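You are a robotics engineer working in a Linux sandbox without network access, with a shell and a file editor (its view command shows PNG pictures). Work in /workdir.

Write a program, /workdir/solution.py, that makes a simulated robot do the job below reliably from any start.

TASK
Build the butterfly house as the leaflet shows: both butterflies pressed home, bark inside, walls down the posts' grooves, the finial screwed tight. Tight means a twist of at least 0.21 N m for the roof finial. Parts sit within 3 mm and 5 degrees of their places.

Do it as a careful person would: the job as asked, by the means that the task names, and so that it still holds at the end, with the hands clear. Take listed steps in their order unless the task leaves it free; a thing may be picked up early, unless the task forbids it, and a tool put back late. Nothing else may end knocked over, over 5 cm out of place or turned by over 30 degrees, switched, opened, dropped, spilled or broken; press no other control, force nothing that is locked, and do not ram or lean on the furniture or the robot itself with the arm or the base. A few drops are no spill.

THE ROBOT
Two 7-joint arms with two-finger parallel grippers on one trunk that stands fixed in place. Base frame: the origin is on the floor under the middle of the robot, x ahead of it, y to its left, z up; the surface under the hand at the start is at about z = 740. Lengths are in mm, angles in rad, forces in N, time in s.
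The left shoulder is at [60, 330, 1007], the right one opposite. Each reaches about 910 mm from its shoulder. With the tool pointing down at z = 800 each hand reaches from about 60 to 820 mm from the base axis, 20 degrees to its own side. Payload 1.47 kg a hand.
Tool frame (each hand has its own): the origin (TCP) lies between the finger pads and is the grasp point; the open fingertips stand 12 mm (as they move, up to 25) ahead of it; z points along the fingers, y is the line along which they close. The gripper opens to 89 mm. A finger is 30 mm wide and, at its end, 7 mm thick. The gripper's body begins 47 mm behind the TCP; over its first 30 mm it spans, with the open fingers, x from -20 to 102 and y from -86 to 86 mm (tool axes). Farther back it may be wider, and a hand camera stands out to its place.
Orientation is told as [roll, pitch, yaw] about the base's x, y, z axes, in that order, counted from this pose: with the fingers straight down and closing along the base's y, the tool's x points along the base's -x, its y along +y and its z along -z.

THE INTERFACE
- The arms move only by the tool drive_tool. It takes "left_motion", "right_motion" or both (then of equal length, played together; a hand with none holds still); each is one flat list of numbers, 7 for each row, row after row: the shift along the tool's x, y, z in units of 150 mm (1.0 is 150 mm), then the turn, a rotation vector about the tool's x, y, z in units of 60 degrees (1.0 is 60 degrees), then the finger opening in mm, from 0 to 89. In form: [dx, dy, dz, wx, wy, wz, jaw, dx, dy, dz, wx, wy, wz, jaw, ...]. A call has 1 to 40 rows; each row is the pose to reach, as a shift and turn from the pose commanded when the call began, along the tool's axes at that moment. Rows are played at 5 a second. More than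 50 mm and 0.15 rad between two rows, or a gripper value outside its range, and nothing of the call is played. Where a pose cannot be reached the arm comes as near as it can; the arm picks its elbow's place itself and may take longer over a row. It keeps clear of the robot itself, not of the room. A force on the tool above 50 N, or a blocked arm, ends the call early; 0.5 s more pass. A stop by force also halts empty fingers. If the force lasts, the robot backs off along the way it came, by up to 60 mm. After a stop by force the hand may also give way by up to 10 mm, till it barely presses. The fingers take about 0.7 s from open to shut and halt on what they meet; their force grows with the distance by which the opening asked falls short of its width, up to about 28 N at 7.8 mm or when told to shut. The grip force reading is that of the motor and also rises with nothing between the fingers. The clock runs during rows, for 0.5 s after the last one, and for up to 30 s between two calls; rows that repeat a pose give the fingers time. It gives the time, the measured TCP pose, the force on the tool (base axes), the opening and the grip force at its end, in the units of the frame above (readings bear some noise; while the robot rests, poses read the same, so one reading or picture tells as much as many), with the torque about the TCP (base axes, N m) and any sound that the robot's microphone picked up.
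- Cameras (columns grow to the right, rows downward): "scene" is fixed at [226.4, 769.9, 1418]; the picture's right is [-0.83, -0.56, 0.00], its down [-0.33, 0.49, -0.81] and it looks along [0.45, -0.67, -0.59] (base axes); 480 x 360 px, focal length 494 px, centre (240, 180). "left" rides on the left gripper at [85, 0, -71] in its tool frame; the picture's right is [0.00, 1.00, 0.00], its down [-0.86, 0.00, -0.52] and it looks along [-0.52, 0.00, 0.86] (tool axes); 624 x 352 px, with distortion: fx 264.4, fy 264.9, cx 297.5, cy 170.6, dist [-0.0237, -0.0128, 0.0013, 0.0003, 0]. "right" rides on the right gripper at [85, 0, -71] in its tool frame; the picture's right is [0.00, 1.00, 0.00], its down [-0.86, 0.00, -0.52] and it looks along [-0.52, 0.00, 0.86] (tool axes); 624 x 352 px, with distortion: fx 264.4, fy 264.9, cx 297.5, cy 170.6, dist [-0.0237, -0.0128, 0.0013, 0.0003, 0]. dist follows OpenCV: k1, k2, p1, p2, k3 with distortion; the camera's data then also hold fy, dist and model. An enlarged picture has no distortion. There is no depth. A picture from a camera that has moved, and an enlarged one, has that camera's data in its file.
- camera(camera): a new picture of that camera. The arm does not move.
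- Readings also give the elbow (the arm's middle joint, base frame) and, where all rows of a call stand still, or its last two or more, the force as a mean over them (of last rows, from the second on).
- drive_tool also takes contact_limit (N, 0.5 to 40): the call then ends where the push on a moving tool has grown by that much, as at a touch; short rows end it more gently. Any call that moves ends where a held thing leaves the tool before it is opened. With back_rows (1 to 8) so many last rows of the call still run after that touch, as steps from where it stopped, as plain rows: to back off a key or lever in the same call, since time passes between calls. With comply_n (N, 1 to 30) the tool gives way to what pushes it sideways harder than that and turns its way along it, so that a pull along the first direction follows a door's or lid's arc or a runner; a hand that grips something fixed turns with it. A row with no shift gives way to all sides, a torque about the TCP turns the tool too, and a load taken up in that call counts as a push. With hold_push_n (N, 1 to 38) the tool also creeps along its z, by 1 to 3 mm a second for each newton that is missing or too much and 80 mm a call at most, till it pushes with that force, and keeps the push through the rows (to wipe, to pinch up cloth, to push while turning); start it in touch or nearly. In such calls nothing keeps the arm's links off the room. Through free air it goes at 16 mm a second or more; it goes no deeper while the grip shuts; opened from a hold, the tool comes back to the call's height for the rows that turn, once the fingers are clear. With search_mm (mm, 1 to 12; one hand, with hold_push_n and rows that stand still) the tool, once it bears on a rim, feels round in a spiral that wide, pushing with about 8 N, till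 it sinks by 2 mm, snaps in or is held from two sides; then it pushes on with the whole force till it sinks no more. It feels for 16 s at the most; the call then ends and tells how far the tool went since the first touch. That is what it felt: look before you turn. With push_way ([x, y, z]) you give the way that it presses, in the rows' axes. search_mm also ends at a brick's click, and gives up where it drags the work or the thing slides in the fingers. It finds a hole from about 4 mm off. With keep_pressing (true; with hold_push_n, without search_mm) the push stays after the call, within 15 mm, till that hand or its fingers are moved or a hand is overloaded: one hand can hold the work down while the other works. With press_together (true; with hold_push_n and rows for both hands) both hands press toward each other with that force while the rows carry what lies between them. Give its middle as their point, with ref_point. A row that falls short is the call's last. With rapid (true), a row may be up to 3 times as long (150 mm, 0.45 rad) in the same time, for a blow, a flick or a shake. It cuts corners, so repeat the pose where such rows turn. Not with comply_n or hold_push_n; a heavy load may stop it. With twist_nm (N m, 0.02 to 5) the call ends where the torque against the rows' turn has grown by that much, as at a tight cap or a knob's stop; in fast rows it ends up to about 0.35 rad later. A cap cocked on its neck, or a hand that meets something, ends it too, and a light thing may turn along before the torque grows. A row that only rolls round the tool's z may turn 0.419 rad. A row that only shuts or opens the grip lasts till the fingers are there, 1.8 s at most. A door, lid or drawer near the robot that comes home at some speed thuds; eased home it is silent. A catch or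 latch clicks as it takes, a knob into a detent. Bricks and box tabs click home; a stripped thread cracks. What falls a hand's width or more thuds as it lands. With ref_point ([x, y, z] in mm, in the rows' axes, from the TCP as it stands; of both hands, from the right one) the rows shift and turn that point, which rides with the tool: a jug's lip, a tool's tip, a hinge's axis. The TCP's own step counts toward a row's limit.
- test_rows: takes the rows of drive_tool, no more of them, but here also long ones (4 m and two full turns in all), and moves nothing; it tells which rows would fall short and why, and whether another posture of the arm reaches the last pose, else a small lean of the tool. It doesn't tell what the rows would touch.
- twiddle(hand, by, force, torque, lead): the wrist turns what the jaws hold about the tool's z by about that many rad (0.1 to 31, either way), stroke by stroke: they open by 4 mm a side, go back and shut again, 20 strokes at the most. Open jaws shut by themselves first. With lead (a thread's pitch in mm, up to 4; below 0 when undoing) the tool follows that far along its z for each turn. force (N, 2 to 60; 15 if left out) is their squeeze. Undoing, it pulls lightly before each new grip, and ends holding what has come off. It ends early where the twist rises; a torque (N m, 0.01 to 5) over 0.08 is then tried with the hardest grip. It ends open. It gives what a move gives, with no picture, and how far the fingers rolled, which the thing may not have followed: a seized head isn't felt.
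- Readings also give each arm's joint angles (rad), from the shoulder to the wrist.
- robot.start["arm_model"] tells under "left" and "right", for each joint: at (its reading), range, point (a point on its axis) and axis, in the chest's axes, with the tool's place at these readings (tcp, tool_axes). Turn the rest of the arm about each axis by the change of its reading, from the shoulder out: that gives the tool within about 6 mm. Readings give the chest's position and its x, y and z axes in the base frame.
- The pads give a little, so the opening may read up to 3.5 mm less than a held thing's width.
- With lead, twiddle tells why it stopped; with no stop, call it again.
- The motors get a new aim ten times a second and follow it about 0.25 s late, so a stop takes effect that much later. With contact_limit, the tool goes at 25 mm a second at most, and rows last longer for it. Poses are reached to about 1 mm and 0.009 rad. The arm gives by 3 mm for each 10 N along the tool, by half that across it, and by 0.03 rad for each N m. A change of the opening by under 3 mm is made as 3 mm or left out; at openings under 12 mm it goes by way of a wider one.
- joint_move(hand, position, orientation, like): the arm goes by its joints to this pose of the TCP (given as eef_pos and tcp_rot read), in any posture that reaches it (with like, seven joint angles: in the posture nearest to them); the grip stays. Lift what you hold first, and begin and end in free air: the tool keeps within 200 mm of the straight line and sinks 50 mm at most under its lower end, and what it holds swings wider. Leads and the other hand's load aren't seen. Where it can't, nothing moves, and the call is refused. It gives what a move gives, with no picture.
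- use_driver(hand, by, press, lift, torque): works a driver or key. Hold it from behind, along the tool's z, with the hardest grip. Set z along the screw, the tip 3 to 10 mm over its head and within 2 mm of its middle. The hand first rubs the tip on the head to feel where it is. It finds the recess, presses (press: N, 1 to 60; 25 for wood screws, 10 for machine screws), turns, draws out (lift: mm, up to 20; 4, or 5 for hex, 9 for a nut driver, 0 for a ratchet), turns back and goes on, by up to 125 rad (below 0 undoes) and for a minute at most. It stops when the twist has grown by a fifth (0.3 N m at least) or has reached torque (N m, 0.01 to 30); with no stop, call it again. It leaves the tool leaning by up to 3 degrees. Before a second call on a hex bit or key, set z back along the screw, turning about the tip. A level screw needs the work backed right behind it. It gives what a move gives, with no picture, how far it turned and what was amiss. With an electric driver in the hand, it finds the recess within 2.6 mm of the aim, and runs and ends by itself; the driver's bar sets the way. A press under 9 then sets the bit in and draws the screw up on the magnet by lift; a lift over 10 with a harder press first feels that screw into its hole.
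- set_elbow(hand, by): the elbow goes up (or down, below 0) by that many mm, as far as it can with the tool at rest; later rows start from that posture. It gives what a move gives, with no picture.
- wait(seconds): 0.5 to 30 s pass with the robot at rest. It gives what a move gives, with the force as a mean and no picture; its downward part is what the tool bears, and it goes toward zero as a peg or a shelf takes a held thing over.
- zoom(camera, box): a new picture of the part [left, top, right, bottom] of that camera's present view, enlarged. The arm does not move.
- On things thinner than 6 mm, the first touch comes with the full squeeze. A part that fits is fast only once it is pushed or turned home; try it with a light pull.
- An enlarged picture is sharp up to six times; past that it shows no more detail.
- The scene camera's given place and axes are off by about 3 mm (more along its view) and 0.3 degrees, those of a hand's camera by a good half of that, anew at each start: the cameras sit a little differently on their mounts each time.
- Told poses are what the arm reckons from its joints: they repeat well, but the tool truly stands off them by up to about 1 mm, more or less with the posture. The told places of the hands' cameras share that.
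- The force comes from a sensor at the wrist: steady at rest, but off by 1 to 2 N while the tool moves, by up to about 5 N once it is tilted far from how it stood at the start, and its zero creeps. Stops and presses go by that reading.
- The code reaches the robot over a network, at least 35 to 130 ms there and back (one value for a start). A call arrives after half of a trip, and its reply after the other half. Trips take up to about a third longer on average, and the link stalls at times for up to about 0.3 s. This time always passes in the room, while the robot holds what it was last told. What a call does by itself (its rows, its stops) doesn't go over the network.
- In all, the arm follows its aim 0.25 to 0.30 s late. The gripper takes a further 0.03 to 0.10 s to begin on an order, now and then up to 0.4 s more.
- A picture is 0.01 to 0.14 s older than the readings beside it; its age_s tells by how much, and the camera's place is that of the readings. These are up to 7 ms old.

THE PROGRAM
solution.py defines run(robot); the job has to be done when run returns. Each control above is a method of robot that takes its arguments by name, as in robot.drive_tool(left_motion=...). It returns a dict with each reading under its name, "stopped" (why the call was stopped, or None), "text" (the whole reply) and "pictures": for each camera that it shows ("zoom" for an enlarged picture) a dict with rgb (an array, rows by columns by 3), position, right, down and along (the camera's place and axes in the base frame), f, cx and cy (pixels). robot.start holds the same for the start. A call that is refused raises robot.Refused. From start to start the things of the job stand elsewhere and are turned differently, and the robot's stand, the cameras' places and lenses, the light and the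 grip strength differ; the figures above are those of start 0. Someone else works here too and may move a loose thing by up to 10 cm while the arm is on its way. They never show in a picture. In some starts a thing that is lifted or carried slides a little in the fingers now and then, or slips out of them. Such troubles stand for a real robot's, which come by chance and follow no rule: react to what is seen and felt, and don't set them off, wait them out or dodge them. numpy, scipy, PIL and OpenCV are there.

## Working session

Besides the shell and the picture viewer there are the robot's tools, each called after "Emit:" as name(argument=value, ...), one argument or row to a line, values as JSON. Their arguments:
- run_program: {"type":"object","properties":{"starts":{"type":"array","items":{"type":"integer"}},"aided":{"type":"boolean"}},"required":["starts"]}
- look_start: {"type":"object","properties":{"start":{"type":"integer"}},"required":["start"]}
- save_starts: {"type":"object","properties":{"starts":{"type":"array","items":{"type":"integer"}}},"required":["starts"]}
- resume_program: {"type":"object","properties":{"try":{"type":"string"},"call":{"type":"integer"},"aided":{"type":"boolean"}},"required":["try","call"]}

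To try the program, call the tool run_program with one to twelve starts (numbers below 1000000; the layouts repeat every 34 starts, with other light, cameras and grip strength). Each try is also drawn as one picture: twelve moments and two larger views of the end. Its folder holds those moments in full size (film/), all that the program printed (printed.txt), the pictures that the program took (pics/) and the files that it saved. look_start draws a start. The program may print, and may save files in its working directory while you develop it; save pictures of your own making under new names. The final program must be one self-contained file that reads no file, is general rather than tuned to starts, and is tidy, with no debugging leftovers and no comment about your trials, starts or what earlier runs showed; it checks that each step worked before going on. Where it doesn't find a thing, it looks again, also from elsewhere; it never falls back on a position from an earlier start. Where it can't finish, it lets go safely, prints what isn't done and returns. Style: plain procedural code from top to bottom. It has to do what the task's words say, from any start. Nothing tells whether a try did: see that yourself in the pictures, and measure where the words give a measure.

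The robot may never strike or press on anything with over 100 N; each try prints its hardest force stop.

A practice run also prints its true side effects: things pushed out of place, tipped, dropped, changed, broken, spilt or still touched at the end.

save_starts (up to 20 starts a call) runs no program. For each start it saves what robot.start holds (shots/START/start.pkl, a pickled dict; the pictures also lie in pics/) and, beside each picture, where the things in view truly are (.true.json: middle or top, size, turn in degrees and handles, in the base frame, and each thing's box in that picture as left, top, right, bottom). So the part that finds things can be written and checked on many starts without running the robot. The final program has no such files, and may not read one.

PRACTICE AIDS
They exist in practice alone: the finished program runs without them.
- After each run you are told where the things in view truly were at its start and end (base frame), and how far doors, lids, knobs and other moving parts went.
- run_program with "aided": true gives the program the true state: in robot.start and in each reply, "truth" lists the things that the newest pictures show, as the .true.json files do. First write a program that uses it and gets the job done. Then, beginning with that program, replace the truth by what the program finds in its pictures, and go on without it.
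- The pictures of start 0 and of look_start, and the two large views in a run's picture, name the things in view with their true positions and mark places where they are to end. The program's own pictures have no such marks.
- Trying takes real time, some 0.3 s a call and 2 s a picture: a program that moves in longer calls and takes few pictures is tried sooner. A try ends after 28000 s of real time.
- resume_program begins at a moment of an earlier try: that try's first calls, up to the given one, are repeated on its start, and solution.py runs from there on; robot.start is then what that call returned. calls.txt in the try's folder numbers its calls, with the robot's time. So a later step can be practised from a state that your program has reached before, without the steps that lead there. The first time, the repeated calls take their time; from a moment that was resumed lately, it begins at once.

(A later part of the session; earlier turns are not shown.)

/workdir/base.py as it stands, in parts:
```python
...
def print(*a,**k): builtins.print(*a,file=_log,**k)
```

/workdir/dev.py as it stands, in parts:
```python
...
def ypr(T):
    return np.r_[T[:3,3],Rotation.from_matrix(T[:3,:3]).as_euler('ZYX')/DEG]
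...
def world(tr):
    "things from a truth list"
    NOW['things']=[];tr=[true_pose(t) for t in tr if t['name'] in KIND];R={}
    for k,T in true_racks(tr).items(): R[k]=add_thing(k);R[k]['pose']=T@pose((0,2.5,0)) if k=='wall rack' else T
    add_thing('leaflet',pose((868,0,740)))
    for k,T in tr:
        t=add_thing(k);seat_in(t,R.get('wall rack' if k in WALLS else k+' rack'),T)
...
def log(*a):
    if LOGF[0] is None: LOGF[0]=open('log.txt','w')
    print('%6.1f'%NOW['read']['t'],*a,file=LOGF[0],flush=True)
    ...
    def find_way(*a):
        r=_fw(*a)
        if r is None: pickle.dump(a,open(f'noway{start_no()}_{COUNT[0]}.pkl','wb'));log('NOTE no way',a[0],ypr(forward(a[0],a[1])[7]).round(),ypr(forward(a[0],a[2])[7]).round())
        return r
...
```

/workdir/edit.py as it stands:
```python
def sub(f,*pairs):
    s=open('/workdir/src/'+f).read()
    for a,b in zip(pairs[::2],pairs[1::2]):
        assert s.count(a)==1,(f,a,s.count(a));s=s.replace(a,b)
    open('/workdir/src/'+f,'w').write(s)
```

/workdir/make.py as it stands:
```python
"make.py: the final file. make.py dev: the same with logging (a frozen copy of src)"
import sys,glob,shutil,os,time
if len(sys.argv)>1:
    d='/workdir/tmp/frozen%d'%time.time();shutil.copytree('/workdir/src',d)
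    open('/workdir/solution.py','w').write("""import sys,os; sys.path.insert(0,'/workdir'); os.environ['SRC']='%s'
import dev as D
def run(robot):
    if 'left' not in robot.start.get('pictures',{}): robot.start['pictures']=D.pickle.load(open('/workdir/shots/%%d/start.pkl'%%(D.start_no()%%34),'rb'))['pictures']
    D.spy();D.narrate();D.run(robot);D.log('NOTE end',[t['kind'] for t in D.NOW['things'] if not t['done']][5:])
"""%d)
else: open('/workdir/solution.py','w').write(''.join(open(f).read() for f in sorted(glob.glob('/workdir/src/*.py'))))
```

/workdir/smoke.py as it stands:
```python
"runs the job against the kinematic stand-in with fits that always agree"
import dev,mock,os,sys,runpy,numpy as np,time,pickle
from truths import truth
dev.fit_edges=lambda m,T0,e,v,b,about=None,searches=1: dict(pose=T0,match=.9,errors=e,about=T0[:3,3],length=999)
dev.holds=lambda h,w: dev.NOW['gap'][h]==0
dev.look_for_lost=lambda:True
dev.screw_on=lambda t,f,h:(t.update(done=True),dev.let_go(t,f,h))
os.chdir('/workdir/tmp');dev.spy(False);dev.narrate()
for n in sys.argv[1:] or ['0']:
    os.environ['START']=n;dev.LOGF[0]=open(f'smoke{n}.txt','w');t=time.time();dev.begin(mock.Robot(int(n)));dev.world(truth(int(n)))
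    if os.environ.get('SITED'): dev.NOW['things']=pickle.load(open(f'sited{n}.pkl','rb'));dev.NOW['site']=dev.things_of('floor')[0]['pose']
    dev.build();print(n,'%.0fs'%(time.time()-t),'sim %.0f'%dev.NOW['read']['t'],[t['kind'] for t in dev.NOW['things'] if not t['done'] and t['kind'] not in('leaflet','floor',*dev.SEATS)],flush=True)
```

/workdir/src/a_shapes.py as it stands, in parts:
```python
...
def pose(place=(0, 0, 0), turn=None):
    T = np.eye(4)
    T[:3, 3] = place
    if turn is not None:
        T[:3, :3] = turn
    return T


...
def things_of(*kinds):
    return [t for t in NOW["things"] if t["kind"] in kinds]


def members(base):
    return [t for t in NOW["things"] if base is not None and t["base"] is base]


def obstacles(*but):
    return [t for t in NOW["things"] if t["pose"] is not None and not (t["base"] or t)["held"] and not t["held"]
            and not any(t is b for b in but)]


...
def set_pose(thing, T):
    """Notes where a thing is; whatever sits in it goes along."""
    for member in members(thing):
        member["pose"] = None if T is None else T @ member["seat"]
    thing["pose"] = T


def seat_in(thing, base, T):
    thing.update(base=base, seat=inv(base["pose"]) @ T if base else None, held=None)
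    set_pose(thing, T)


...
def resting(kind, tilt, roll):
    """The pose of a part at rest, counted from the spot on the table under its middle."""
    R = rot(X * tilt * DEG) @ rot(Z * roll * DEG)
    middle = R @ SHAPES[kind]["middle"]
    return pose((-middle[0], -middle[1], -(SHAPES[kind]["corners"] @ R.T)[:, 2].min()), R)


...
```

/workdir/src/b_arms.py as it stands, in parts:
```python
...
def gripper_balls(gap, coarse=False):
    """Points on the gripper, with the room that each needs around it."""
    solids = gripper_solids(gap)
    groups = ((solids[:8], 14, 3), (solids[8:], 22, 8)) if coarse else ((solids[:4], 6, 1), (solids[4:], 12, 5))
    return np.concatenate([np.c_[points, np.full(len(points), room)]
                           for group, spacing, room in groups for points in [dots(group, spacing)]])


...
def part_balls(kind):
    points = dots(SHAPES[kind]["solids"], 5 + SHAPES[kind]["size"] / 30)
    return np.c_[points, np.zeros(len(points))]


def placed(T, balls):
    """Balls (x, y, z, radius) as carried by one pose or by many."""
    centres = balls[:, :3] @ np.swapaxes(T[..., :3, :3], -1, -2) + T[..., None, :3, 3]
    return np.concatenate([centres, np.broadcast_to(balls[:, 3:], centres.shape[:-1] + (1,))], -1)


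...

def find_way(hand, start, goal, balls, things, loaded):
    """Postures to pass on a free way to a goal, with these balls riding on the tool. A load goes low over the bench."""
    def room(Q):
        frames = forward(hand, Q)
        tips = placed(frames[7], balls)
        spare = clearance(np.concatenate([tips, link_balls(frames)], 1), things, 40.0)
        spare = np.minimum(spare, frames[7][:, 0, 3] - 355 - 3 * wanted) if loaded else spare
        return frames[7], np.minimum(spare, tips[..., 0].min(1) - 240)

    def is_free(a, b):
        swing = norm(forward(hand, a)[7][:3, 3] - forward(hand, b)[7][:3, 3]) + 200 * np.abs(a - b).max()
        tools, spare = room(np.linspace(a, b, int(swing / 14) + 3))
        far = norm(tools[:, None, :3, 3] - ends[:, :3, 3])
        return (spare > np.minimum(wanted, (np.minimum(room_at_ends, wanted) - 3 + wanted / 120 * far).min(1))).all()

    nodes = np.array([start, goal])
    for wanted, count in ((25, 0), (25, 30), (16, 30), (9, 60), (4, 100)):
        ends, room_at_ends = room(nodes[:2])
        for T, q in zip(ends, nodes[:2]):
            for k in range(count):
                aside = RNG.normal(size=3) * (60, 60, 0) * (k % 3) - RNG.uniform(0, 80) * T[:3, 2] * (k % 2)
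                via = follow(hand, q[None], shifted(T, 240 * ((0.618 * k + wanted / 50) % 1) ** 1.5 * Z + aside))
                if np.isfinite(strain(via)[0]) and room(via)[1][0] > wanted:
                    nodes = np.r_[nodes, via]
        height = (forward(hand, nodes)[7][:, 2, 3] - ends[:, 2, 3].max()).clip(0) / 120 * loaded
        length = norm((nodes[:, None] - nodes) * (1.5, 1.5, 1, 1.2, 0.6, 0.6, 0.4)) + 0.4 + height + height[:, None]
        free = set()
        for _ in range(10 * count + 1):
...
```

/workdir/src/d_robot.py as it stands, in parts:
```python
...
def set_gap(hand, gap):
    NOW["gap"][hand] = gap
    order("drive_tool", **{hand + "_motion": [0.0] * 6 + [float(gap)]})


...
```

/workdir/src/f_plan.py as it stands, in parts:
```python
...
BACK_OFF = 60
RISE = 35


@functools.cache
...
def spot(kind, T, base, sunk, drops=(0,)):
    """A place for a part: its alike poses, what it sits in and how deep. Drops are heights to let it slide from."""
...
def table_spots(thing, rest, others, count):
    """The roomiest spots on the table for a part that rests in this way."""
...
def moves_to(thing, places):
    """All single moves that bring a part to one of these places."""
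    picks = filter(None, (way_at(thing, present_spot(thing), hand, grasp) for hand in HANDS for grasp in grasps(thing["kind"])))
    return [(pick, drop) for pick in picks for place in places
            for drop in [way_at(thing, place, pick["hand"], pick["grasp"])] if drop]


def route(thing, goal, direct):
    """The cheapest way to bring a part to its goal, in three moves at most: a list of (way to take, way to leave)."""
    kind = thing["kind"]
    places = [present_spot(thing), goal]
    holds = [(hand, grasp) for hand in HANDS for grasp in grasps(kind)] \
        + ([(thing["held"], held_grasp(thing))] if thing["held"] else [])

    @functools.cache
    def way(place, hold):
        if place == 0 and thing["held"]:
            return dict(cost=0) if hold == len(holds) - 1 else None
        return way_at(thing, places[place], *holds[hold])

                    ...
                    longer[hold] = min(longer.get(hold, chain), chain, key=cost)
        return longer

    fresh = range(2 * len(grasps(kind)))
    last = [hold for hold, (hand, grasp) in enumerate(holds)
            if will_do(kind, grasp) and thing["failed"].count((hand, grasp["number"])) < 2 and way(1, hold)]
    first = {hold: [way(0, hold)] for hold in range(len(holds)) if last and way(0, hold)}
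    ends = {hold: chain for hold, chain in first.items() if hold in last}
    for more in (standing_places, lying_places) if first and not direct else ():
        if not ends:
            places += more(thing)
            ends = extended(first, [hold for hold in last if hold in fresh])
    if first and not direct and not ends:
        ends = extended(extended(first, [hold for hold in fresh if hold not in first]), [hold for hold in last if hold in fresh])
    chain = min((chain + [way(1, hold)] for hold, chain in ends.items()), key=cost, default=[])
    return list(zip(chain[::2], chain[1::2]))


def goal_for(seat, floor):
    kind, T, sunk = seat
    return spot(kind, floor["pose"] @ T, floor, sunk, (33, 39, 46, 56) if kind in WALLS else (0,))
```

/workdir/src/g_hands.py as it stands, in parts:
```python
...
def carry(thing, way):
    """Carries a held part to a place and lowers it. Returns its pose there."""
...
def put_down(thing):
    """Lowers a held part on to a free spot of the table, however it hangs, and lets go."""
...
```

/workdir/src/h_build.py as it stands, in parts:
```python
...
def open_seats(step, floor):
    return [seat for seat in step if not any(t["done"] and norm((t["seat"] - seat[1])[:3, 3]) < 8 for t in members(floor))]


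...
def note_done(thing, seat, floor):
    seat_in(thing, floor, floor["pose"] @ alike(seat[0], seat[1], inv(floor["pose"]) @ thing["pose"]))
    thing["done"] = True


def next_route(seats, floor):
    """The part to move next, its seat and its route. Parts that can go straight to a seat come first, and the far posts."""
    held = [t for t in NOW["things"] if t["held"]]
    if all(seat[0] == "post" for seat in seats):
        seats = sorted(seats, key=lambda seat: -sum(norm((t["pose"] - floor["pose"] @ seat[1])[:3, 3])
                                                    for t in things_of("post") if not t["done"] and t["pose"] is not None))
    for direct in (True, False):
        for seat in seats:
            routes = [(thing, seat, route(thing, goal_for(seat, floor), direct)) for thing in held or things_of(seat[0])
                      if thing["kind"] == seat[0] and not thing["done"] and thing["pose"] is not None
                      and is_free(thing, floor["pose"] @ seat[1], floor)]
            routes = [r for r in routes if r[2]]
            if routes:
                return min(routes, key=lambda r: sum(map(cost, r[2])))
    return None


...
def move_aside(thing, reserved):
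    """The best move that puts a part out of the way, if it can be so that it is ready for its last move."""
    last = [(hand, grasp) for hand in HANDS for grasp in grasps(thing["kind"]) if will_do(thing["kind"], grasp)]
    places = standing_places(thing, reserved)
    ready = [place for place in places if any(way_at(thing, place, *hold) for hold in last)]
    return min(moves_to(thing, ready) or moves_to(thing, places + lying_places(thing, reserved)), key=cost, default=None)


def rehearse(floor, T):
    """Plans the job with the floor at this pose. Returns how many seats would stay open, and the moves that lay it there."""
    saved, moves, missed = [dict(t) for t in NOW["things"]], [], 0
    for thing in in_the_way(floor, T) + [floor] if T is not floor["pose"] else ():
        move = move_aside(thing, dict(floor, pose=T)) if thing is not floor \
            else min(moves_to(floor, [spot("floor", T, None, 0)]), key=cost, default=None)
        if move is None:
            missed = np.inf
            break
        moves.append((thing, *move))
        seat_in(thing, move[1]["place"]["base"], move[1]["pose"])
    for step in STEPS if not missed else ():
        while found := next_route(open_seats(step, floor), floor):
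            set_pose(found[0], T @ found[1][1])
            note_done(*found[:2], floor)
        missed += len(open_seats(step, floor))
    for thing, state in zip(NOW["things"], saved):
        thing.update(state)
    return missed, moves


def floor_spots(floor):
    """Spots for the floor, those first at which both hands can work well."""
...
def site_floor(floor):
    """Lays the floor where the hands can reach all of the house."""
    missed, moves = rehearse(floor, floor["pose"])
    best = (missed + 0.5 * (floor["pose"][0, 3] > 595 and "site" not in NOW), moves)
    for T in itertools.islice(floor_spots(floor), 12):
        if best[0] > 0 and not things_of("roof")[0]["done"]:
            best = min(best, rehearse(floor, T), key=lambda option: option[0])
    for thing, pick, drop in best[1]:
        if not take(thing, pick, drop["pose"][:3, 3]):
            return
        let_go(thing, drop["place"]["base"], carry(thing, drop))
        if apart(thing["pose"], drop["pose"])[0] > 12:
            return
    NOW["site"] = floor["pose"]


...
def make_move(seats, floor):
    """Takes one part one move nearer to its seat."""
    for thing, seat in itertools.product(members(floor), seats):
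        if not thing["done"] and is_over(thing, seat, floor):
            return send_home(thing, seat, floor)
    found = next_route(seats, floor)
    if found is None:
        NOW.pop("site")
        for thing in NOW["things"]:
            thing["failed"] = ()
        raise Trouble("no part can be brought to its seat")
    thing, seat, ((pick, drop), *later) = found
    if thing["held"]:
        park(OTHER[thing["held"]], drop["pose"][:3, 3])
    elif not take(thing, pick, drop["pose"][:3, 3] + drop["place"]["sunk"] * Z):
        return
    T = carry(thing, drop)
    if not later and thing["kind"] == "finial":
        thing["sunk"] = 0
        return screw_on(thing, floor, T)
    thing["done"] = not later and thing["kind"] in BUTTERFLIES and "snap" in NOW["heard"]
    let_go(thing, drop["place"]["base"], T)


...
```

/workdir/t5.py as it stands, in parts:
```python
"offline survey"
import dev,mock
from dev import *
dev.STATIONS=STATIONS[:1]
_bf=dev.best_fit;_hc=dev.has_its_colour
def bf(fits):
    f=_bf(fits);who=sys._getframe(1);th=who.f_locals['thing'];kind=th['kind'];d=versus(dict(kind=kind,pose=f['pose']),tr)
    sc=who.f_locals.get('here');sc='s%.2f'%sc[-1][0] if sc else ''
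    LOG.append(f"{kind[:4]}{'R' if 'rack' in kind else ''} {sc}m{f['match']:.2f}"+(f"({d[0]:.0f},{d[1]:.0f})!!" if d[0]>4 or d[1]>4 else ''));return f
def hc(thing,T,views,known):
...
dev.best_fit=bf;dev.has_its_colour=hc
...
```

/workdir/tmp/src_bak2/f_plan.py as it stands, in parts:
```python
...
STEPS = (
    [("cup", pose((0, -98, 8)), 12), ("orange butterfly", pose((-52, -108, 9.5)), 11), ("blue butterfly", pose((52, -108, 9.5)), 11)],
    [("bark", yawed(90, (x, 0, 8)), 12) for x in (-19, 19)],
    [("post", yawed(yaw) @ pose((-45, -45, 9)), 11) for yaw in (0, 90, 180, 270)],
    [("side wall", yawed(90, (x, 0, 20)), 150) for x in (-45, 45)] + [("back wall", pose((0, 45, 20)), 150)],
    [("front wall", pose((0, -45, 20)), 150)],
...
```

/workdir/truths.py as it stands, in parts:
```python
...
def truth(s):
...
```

```bash
cd /workdir && export OMP_NUM_THREADS=1; python - <<'EOF'
from edit import sub
sub('f_plan.py',
'''RISE = 35
''','''RISE = 35
ANYWHERE = dict(pose=pose((570, 0, TABLE)), place=dict(sunk=0), cost=50)
''',
'''def route(thing, goal, direct):
    """The cheapest way to bring a part to its goal, in three moves at most: a list of (way to take, way to leave)."""''',
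'''def can_carry(thing, pick, drop):
    """Whether a part and what sits in it have a free way from where they are taken to where they are left."""
    grasp = pick["grasp"]
    parts = [(np.eye(4), thing)] + [(t["seat"], t) for t in members(thing)]
    balls = [placed(inv(grasp["tool"]) @ T, part_balls(t["kind"])) for T, t in parts] + [gripper_balls(grasp["open"], True)]
    return find_way(pick["hand"], pick["postures"][2], drop["postures"][2], np.concatenate(balls),
                    obstacles(thing, *members(thing)), True) is not None


def route(thing, goal, direct):
    """The cheapest way to bring a part to its goal, in three moves at most: a list of (way to take, way to leave).

    A part that lies too awkwardly for that is first put down anywhere else."""''',
'''    chain = min((chain + [way(1, hold)] for hold, chain in ends.items()), key=cost, default=[])
    return list(zip(chain[::2], chain[1::2]))''',
'''    chains = [chain + [way(1, hold)] for hold, chain in ends.items()]
    if not (chains or direct or thing["base"]):
        chains = [chain + [ANYWHERE] for chain in first.values()]
    chain = min(chains, key=cost, default=[])
    return list(zip(chain[::2], chain[1::2]))''')
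sub('h_build.py',
'''        move = move_aside(thing, dict(floor, pose=T)) if thing is not floor \\
            else min(moves_to(floor, [spot("floor", T, None, 0)]), key=cost, default=None)
''','''        if thing is floor:
            ranked = sorted(moves_to(floor, [spot("floor", T, None, 0)]), key=cost)
            move = next((move for move in ranked[:2] if can_carry(floor, *move)), None)
        else:
            move = move_aside(thing, dict(floor, pose=T))
''',
'''    NOW["site"] = floor["pose"]
''','''    if not all(best):
        NOW["site"] = floor["pose"]
''',
'''    T = carry(thing, drop)
''','''    if drop is ANYWHERE:
        return put_down(thing)
    T = carry(thing, drop)
''')
s=open('/workdir/smoke.py').read()
s=s.replace("os.chdir(","""def pd(t):
    dev.log('NOTE put down',t['kind']);dev.set_gap(t['held'],89);p=next(dev.table_spots(t,dev.resting(t['kind'],*dev.RESTS.get(t['kind'],[(0,0)])[0]),dev.obstacles(t),1));dev.seat_in(t,None,p['poses'][0])
dev.put_down=pd
os.chdir(""")
open('/workdir/smoke.py','w').write(s)
EOF
(timeout 560 python smoke.py 32 2>&1 | tail -20 > tmp/s32.out &) ; timeout 560 python smoke.py 27 2>&1 | tail -20; sleep 15; cat tmp/s32.out; for s in 27 32; do grep -E "MOVE|TROUBLE|NOTE" tmp/smoke$s.txt | cut -c1-110 | head -22; done
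```

```text
27 56s sim 535 []
   0.0 NOTE rehearse [630. -34.  69.] 1 []
   0.0 NOTE rehearse [530.  10.  90.] 0 ['floor']
   0.0 MOVE floor right 0 6 [630. -34. 740.  69.   0.   0.]
  24.1 MOVE cup right 0 30 [ 458. -403.  740.   80.    0.    0.]
  49.9 MOVE orange butterfly right 60 47.5 [ 522. -415.  745.   57.    0.   80.]
  81.8 MOVE orange butterfly right 0 33.5 [ 486. -329.  749. -177.    0.    0.]
 108.2 MOVE blue butterfly right 100 13.4 [ 520. -368.  769.  160.   -0.  103.]
 115.6 NOTE put down blue butterfly
 115.6 NOTE put down blue butterfly
 115.8 MOVE blue butterfly right 20 47.5 [ 570. -421.  746.    0.    0.   80.]
 144.1 MOVE blue butterfly right 0 33.5 [ 486. -329.  749.  -87.    0.    0.]
 178.6 MOVE bark right 35 40 [ 475. -153.  748.    3.    0.    0.]
 212.8 MOVE bark left 35 40 [ 478. -203.  748.    3.    0.    0.]
 237.5 MOVE post left 0 20 [525. 310. 748. 114.   0.   0.]
 260.5 MOVE post left 0 20 [545. 264. 748. 114.   0.   0.]
 282.7 MOVE post left 0 20 [ 586.  172.  748. -156.    0.    0.]
 307.9 MOVE post left 0 20 [ 566.  218.  748. -156.    0.    0.]
 326.6 MOVE side wall left 10 80 [751. 259. 746. -98.   0.   0.]
 351.1 MOVE side wall left 30 80 [835. 142. 746. -98.   0.   0.]
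 388.3 MOVE back wall left 30 80 [850. 245. 746. -98.   0.   0.]
 419.6 MOVE front wall left 10 80 [736. 156. 746. -98.   0.   0.]
 443.0 MOVE roof right 0 32 [ 661. -261.  740.  -91.    0.    0.]
   0.0 NOTE rehearse [718.  64. -89.] 3 []
   0.0 NOTE rehearse [580.  70.  90.] inf []
   0.0 NOTE no way left [ 716.   66. 1012.  121.   20.  180.] [ 581.  112. 1002.  -80.   20. -180.]
   0.0 NOTE rehearse [580. 115.  70.] 1 ['floor']
   0.0 NOTE rehearse [560.  55. 160.] inf []
   0.0 NOTE rehearse [590. 115. -20.] 1 ['floor']
   0.0 NOTE rehearse [590.  40. 130.] inf []
   0.0 NOTE rehearse [590. 100.  20.] 1 ['floor']
   0.0 MOVE floor left 20 6 [718.  64. 740. -89.   0.   0.]
```

```bash
cd /workdir; sleep 60; cat tmp/s32.out; grep -E "MOVE|TROUBLE|NOTE" tmp/smoke32.txt | cut -c1-110 | tail -n +9 | head -50
```

```text
   0.0 MOVE floor left 20 6 [718.  64. 740. -89.   0.   0.]
  12.2 NOTE no way left [ 716.   66. 1012.  -59.  -20. -180.] [ 581.  112. 1002.  100.  -20.  180.]
  12.2 TROUBLE there is no free way
  12.2 NOTE put down floor
  12.2 NOTE put down floor
  12.4 NOTE rehearse [ 645. -417.    0.] 6 []
  12.4 NOTE rehearse [580.  70.  90.] 0 ['floor']
  12.4 MOVE floor right 0 6 [ 645. -417.  740.    0.    0.    0.]
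  22.0 NOTE no way right [ 645. -417. 1010.   30.    0.  180.] [ 580.   70. 1000.  120.    0.  180.]
  22.0 TROUBLE there is no free way
  22.0 NOTE put down floor
  22.0 NOTE put down floor
```

```bash
cd /workdir && export OMP_NUM_THREADS=1; pkill -f smoke.py; python - <<'EOF'
from edit import sub
sub('b_arms.py','def find_way(hand, start, goal, balls, things, loaded):','def find_way(hand, start, goal, balls, things, loaded, least=4):',
'''    for wanted, count in ((25, 0), (25, 30), (16, 30), (9, 60), (4, 100)):
''','''    for wanted, count in ((25, 0), (25, 30), (16, 30), (9, 60), (4, 100)):
        if wanted < least:
            break
''')
sub('f_plan.py','obstacles(thing, *members(thing)), True) is not None','obstacles(thing, *members(thing)), True, 16) is not None')
EOF
cat > t6.py <<'EOF'
"offline siting and routes; caches the sited world"
import dev
from dev import *
from truths import truth
for s in map(int,sys.argv[1:]):
    world(truth(s));fl=things_of('floor')[0];t0=time.time();out=[];moved=[]
    for hop in range(3):
        m,mv=rehearse(fl,fl['pose']);best=(m+.5*(fl['pose'][0,3]>595),mv,fl['pose']);out.append(m)
        for T in itertools.islice(floor_spots(fl),12):
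            if best[0]>0:
                r=rehearse(fl,T);out.append(r[0]);best=min(best,(*r,T),key=lambda o:o[0])
        for t,a,b in best[1]: seat_in(t,b['place']['base'],b['pose']);moved.append(t['kind'][:3]+str(a['grasp']['lean']))
        if not all(best[:2]): break
    pickle.dump(NOW['things'],open(f'tmp/sited{s}.pkl','wb'))
    o=[]
    for step in STEPS:
        while found:=next_route(open_seats(step,fl),fl):
            t,seat,r=found;set_pose(t,fl['pose']@seat[1]);note_done(t,seat,fl)
            o.append(seat[0][:2]+':'+'>'.join(a['hand'][0]+str(a['grasp']['lean']) for a,b in r)+('>ANY' if r[0][1] is ANYWHERE else ''))
        o+=[x[0].upper() for x in open_seats(step,fl)]
    print(s,'%.0fs'%(time.time()-t0),out,ypr(best[2])[[0,1,3]].round().astype(int),moved,' '.join(x for x in o if x.count('>')>1 or 'ANY' in x or x.isupper()),flush=True)
EOF
(python t6.py 32 1 2 4 5 6 7 8 9 11 12 13 14 16 17 > tmp/t6.txt 2>tmp/t6.err &); (python t6.py 18 19 20 21 22 23 24 25 26 27 28 29 30 31 33 > tmp/t6b.txt 2>tmp/t6b.err &) ; sleep 570; cat tmp/t6.txt tmp/t6b.txt
```

```text
32 86s [3, inf, inf, inf, 1, inf, 1, 1, 0] [580  70  90] ['flo20', 'flo0'] fi:r60>l45>l0
1 39s [2, 0] [600  55 110] ['fin90', 'flo0'] cu:r20>ANY
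2 29s [3, 0] [560 -80  90] ['flo20'] 
4 50s [0, 0] [530  40  90] ['flo0'] or:r80>r20>r0 fi:r60>r45>r0
5 46s [1, 1, 0] [530 100  90] ['flo20'] fi:r70>r45>r0
6 32s [4, 0] [530 -65  90] ['blu60', 'flo20'] fi:r60>r45>r0
7 40s [4, 0] [560 100  90] ['blu20', 'flo20'] or:r90>r20>r20 fi:l45>r0>l0
8 43s [1, inf, 0] [550  10 -90] ['blu80', 'flo20'] or:r80>r20>r0 bl:l110>r40>r0 fi:l90>l45>l0
9 40s [3, 0] [550  25 -90] ['ora60', 'flo20'] fi:r110>l45>l0
11 49s [1, 1, 0] [600  85  90] ['flo20'] bl:r80>ANY fi:r60>r45>l0
12 39s [0, 0] [550 -50 -90] ['flo0'] bl:r90>ANY fi:r70>r45>r0
13 58s [1, 1, 0] [550  55 -90] ['flo0'] fi:l45>r30>r0
18 40s [1, 0] [530 115  90] ['flo0'] fi:r90>r45>l0
19 51s [1, 1, 0] [550 145 -90] ['ora80', 'flo0'] fi:r70>r45>l0
20 42s [3, 0] [550  55 -90] ['flo20'] fi:r60>r45>r0
21 61s [5, 1, 0] [550 100 -90] ['fin60', 'flo20'] fi:l45>r0>l0
22 31s [2, 0] [530  10  90] ['flo20'] bl:l80>r20>r0
23 39s [0, 0] [530 115  90] ['flo0'] fi:r60>r45>l0
24 34s [1, 0] [530 115  90] ['flo0'] fi:r110>ANY
25 37s [0, 0] [550 115 -90] ['flo0'] fi:r90>r45>l0
26 40s [6, 0] [560  55  90] ['flo0'] bl:r90>r20>r20 fi:l110>l45>l0
27 39s [1, 0] [530  10  90] ['flo0'] bl:r100>ANY fi:r90>r45>r0
28 38s [1, 0] [530  25  80] ['blu60', 'flo20'] 
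29 40s [1, 0] [530  25  90] ['flo0'] fi:r60>r45>r0
30 32s [2, 0] [550  25 -90] ['ora20', 'flo20'] fi:r90>r45>r0
31 37s [2, 1, 0] [550  10 -90] ['ora40', 'flo20'] 
```

```bash
cd /workdir && export OMP_NUM_THREADS=1; pkill -f t6.py; python - <<'EOF'
from edit import sub
sub('f_plan.py','def route(thing, goal, direct):','def route(thing, goal, effort):',
'''    """The cheapest way to bring a part to its goal, in three moves at most: a list of (way to take, way to leave).

    A part that lies too awkwardly for that is first put down anywhere else."""''',
'''    """The cheapest way to bring a part to its goal: a list of (way to take, way to leave).

    Effort 0 allows one move, and 1 up to three. With 2, a part that lies awkwardly is just put down anywhere else."""''',
'in (standing_places, lying_places) if first and not direct else ():','in (standing_places, lying_places) if first and effort == 1 else ():',
'    if first and not direct and not ends:','    if first and effort == 1 and not ends:',
'    if not (chains or direct or thing["base"]):','    if effort == 2 and not thing["base"]:')
sub('h_build.py','    for direct in (True, False):','    for effort in range(3):','goal_for(seat, floor), direct))','goal_for(seat, floor), effort))',
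'''            note_done(*found[:2], floor)
''','''            note_done(*found[:2], floor)
            missed += 0.4 * (found[2][0][1] is ANYWHERE)
''')
EOF
(python t6.py 1 11 12 14 16 > tmp/t6.txt 2>tmp/t6.err &); (python t6.py 24 17 33 > tmp/t6b.txt 2>tmp/t6b.err &) ; sleep 300; cat tmp/t6.txt tmp/t6b.txt; (python t5.py 0 4 5 6 9 > tmp/t5.txt 2>&1 &) ; python t5.py 17 22 27 32 > tmp/t5b.txt 2>&1; cut -c1-60 tmp/t5.txt tmp/t5b.txt; grep -o "[^;]*!![^;]*" tmp/t5.txt tmp/t5b.txt
```

```text
1 44s [2.4, 0.0] [600  55 110] ['fin90', 'flo0'] 
11 74s [1.4, 1.4, 0.4, 2.0, 0.0] [550  55 -90] ['ora60', 'flo20'] fi:l90>l45>l0
12 66s [0.0, 0.4, 1.0, 0.0] [570 -50  90] ['flo0'] bl:r90>r20>r0 fi:r70>r45>r0
14 63s [5.4, 1.0, 0.0] [550  10 -90] ['ora40', 'flo20'] fi:r90>r45>r0
16 48s [1.0, 1.0, 0.0] [550  25 -90] ['flo0'] fi:r90>r45>r0
24 119s [1.0, 0.4, 1.0, 1.4, 1.0, 0.4, 1.0, 0.0] [510  85  90] ['flo0'] ba:r65>l65>l45 fi:r90>r45>r0
17 38s [4.0, 0.0] [610 130  90] ['flo0'] fi:r70>r45>l0
33 70s [5.4, 0.4, 1.0, 0.0] [550 100 -90] ['ora60', 'flo20'] fi:r110>r45>l0
0 25s 38 LOST [] floo s1.53m0.92c0.87; wallR s0.42m0.78c0.59
4 23s 37 LOST [] floo s1.59m0.90c0.90; wallR s0.51m0.78c0.66
5 24s 37 LOST [] floo s1.57m0.93c0.89; wallR s0.32m0.67c0.25
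17 24s 38 LOST [] floo s1.51m0.90c0.89; wallR s0.38m0.77c0.3
22 24s 37 LOST ['orange butterfly'] floo s1.55m0.91c0.87; wa
27 24s 37 LOST [] floo s1.59m0.93c0.90; wallR s0.53m0.77c0.4
32 25s 38 LOST [] floo s1.54m0.91c0.90; wallR s0.55m0.78c0.6
tmp/t5b.txt: side m0.75(2,4)!!c0.82
```

```bash
cd /workdir && sleep 20; cat tmp/t5.txt | cut -c1-50; python make.py dev && cat solution.py
```

```text
0 25s 38 LOST [] floo s1.53m0.92c0.87; wallR s0.42
4 23s 37 LOST [] floo s1.59m0.90c0.90; wallR s0.51
5 24s 37 LOST [] floo s1.57m0.93c0.89; wallR s0.32
6 26s 38 LOST [] floo s1.50m0.90c0.85; wallR s0.68
9 24s 39 LOST [] floo s1.57m0.92c0.88; wallR s0.42
import sys,os; sys.path.insert(0,'/workdir'); os.environ['SRC']='/workdir/tmp/frozen1798564508'
import dev as D
def run(robot):
    if 'left' not in robot.start.get('pictures',{}): robot.start['pictures']=D.pickle.load(open('/workdir/shots/%d/start.pkl'%(D.start_no()%34),'rb'))['pictures']
    D.spy();D.narrate();D.run(robot);D.log('NOTE end',[t['kind'] for t in D.NOW['things'] if not t['done']][5:])
```

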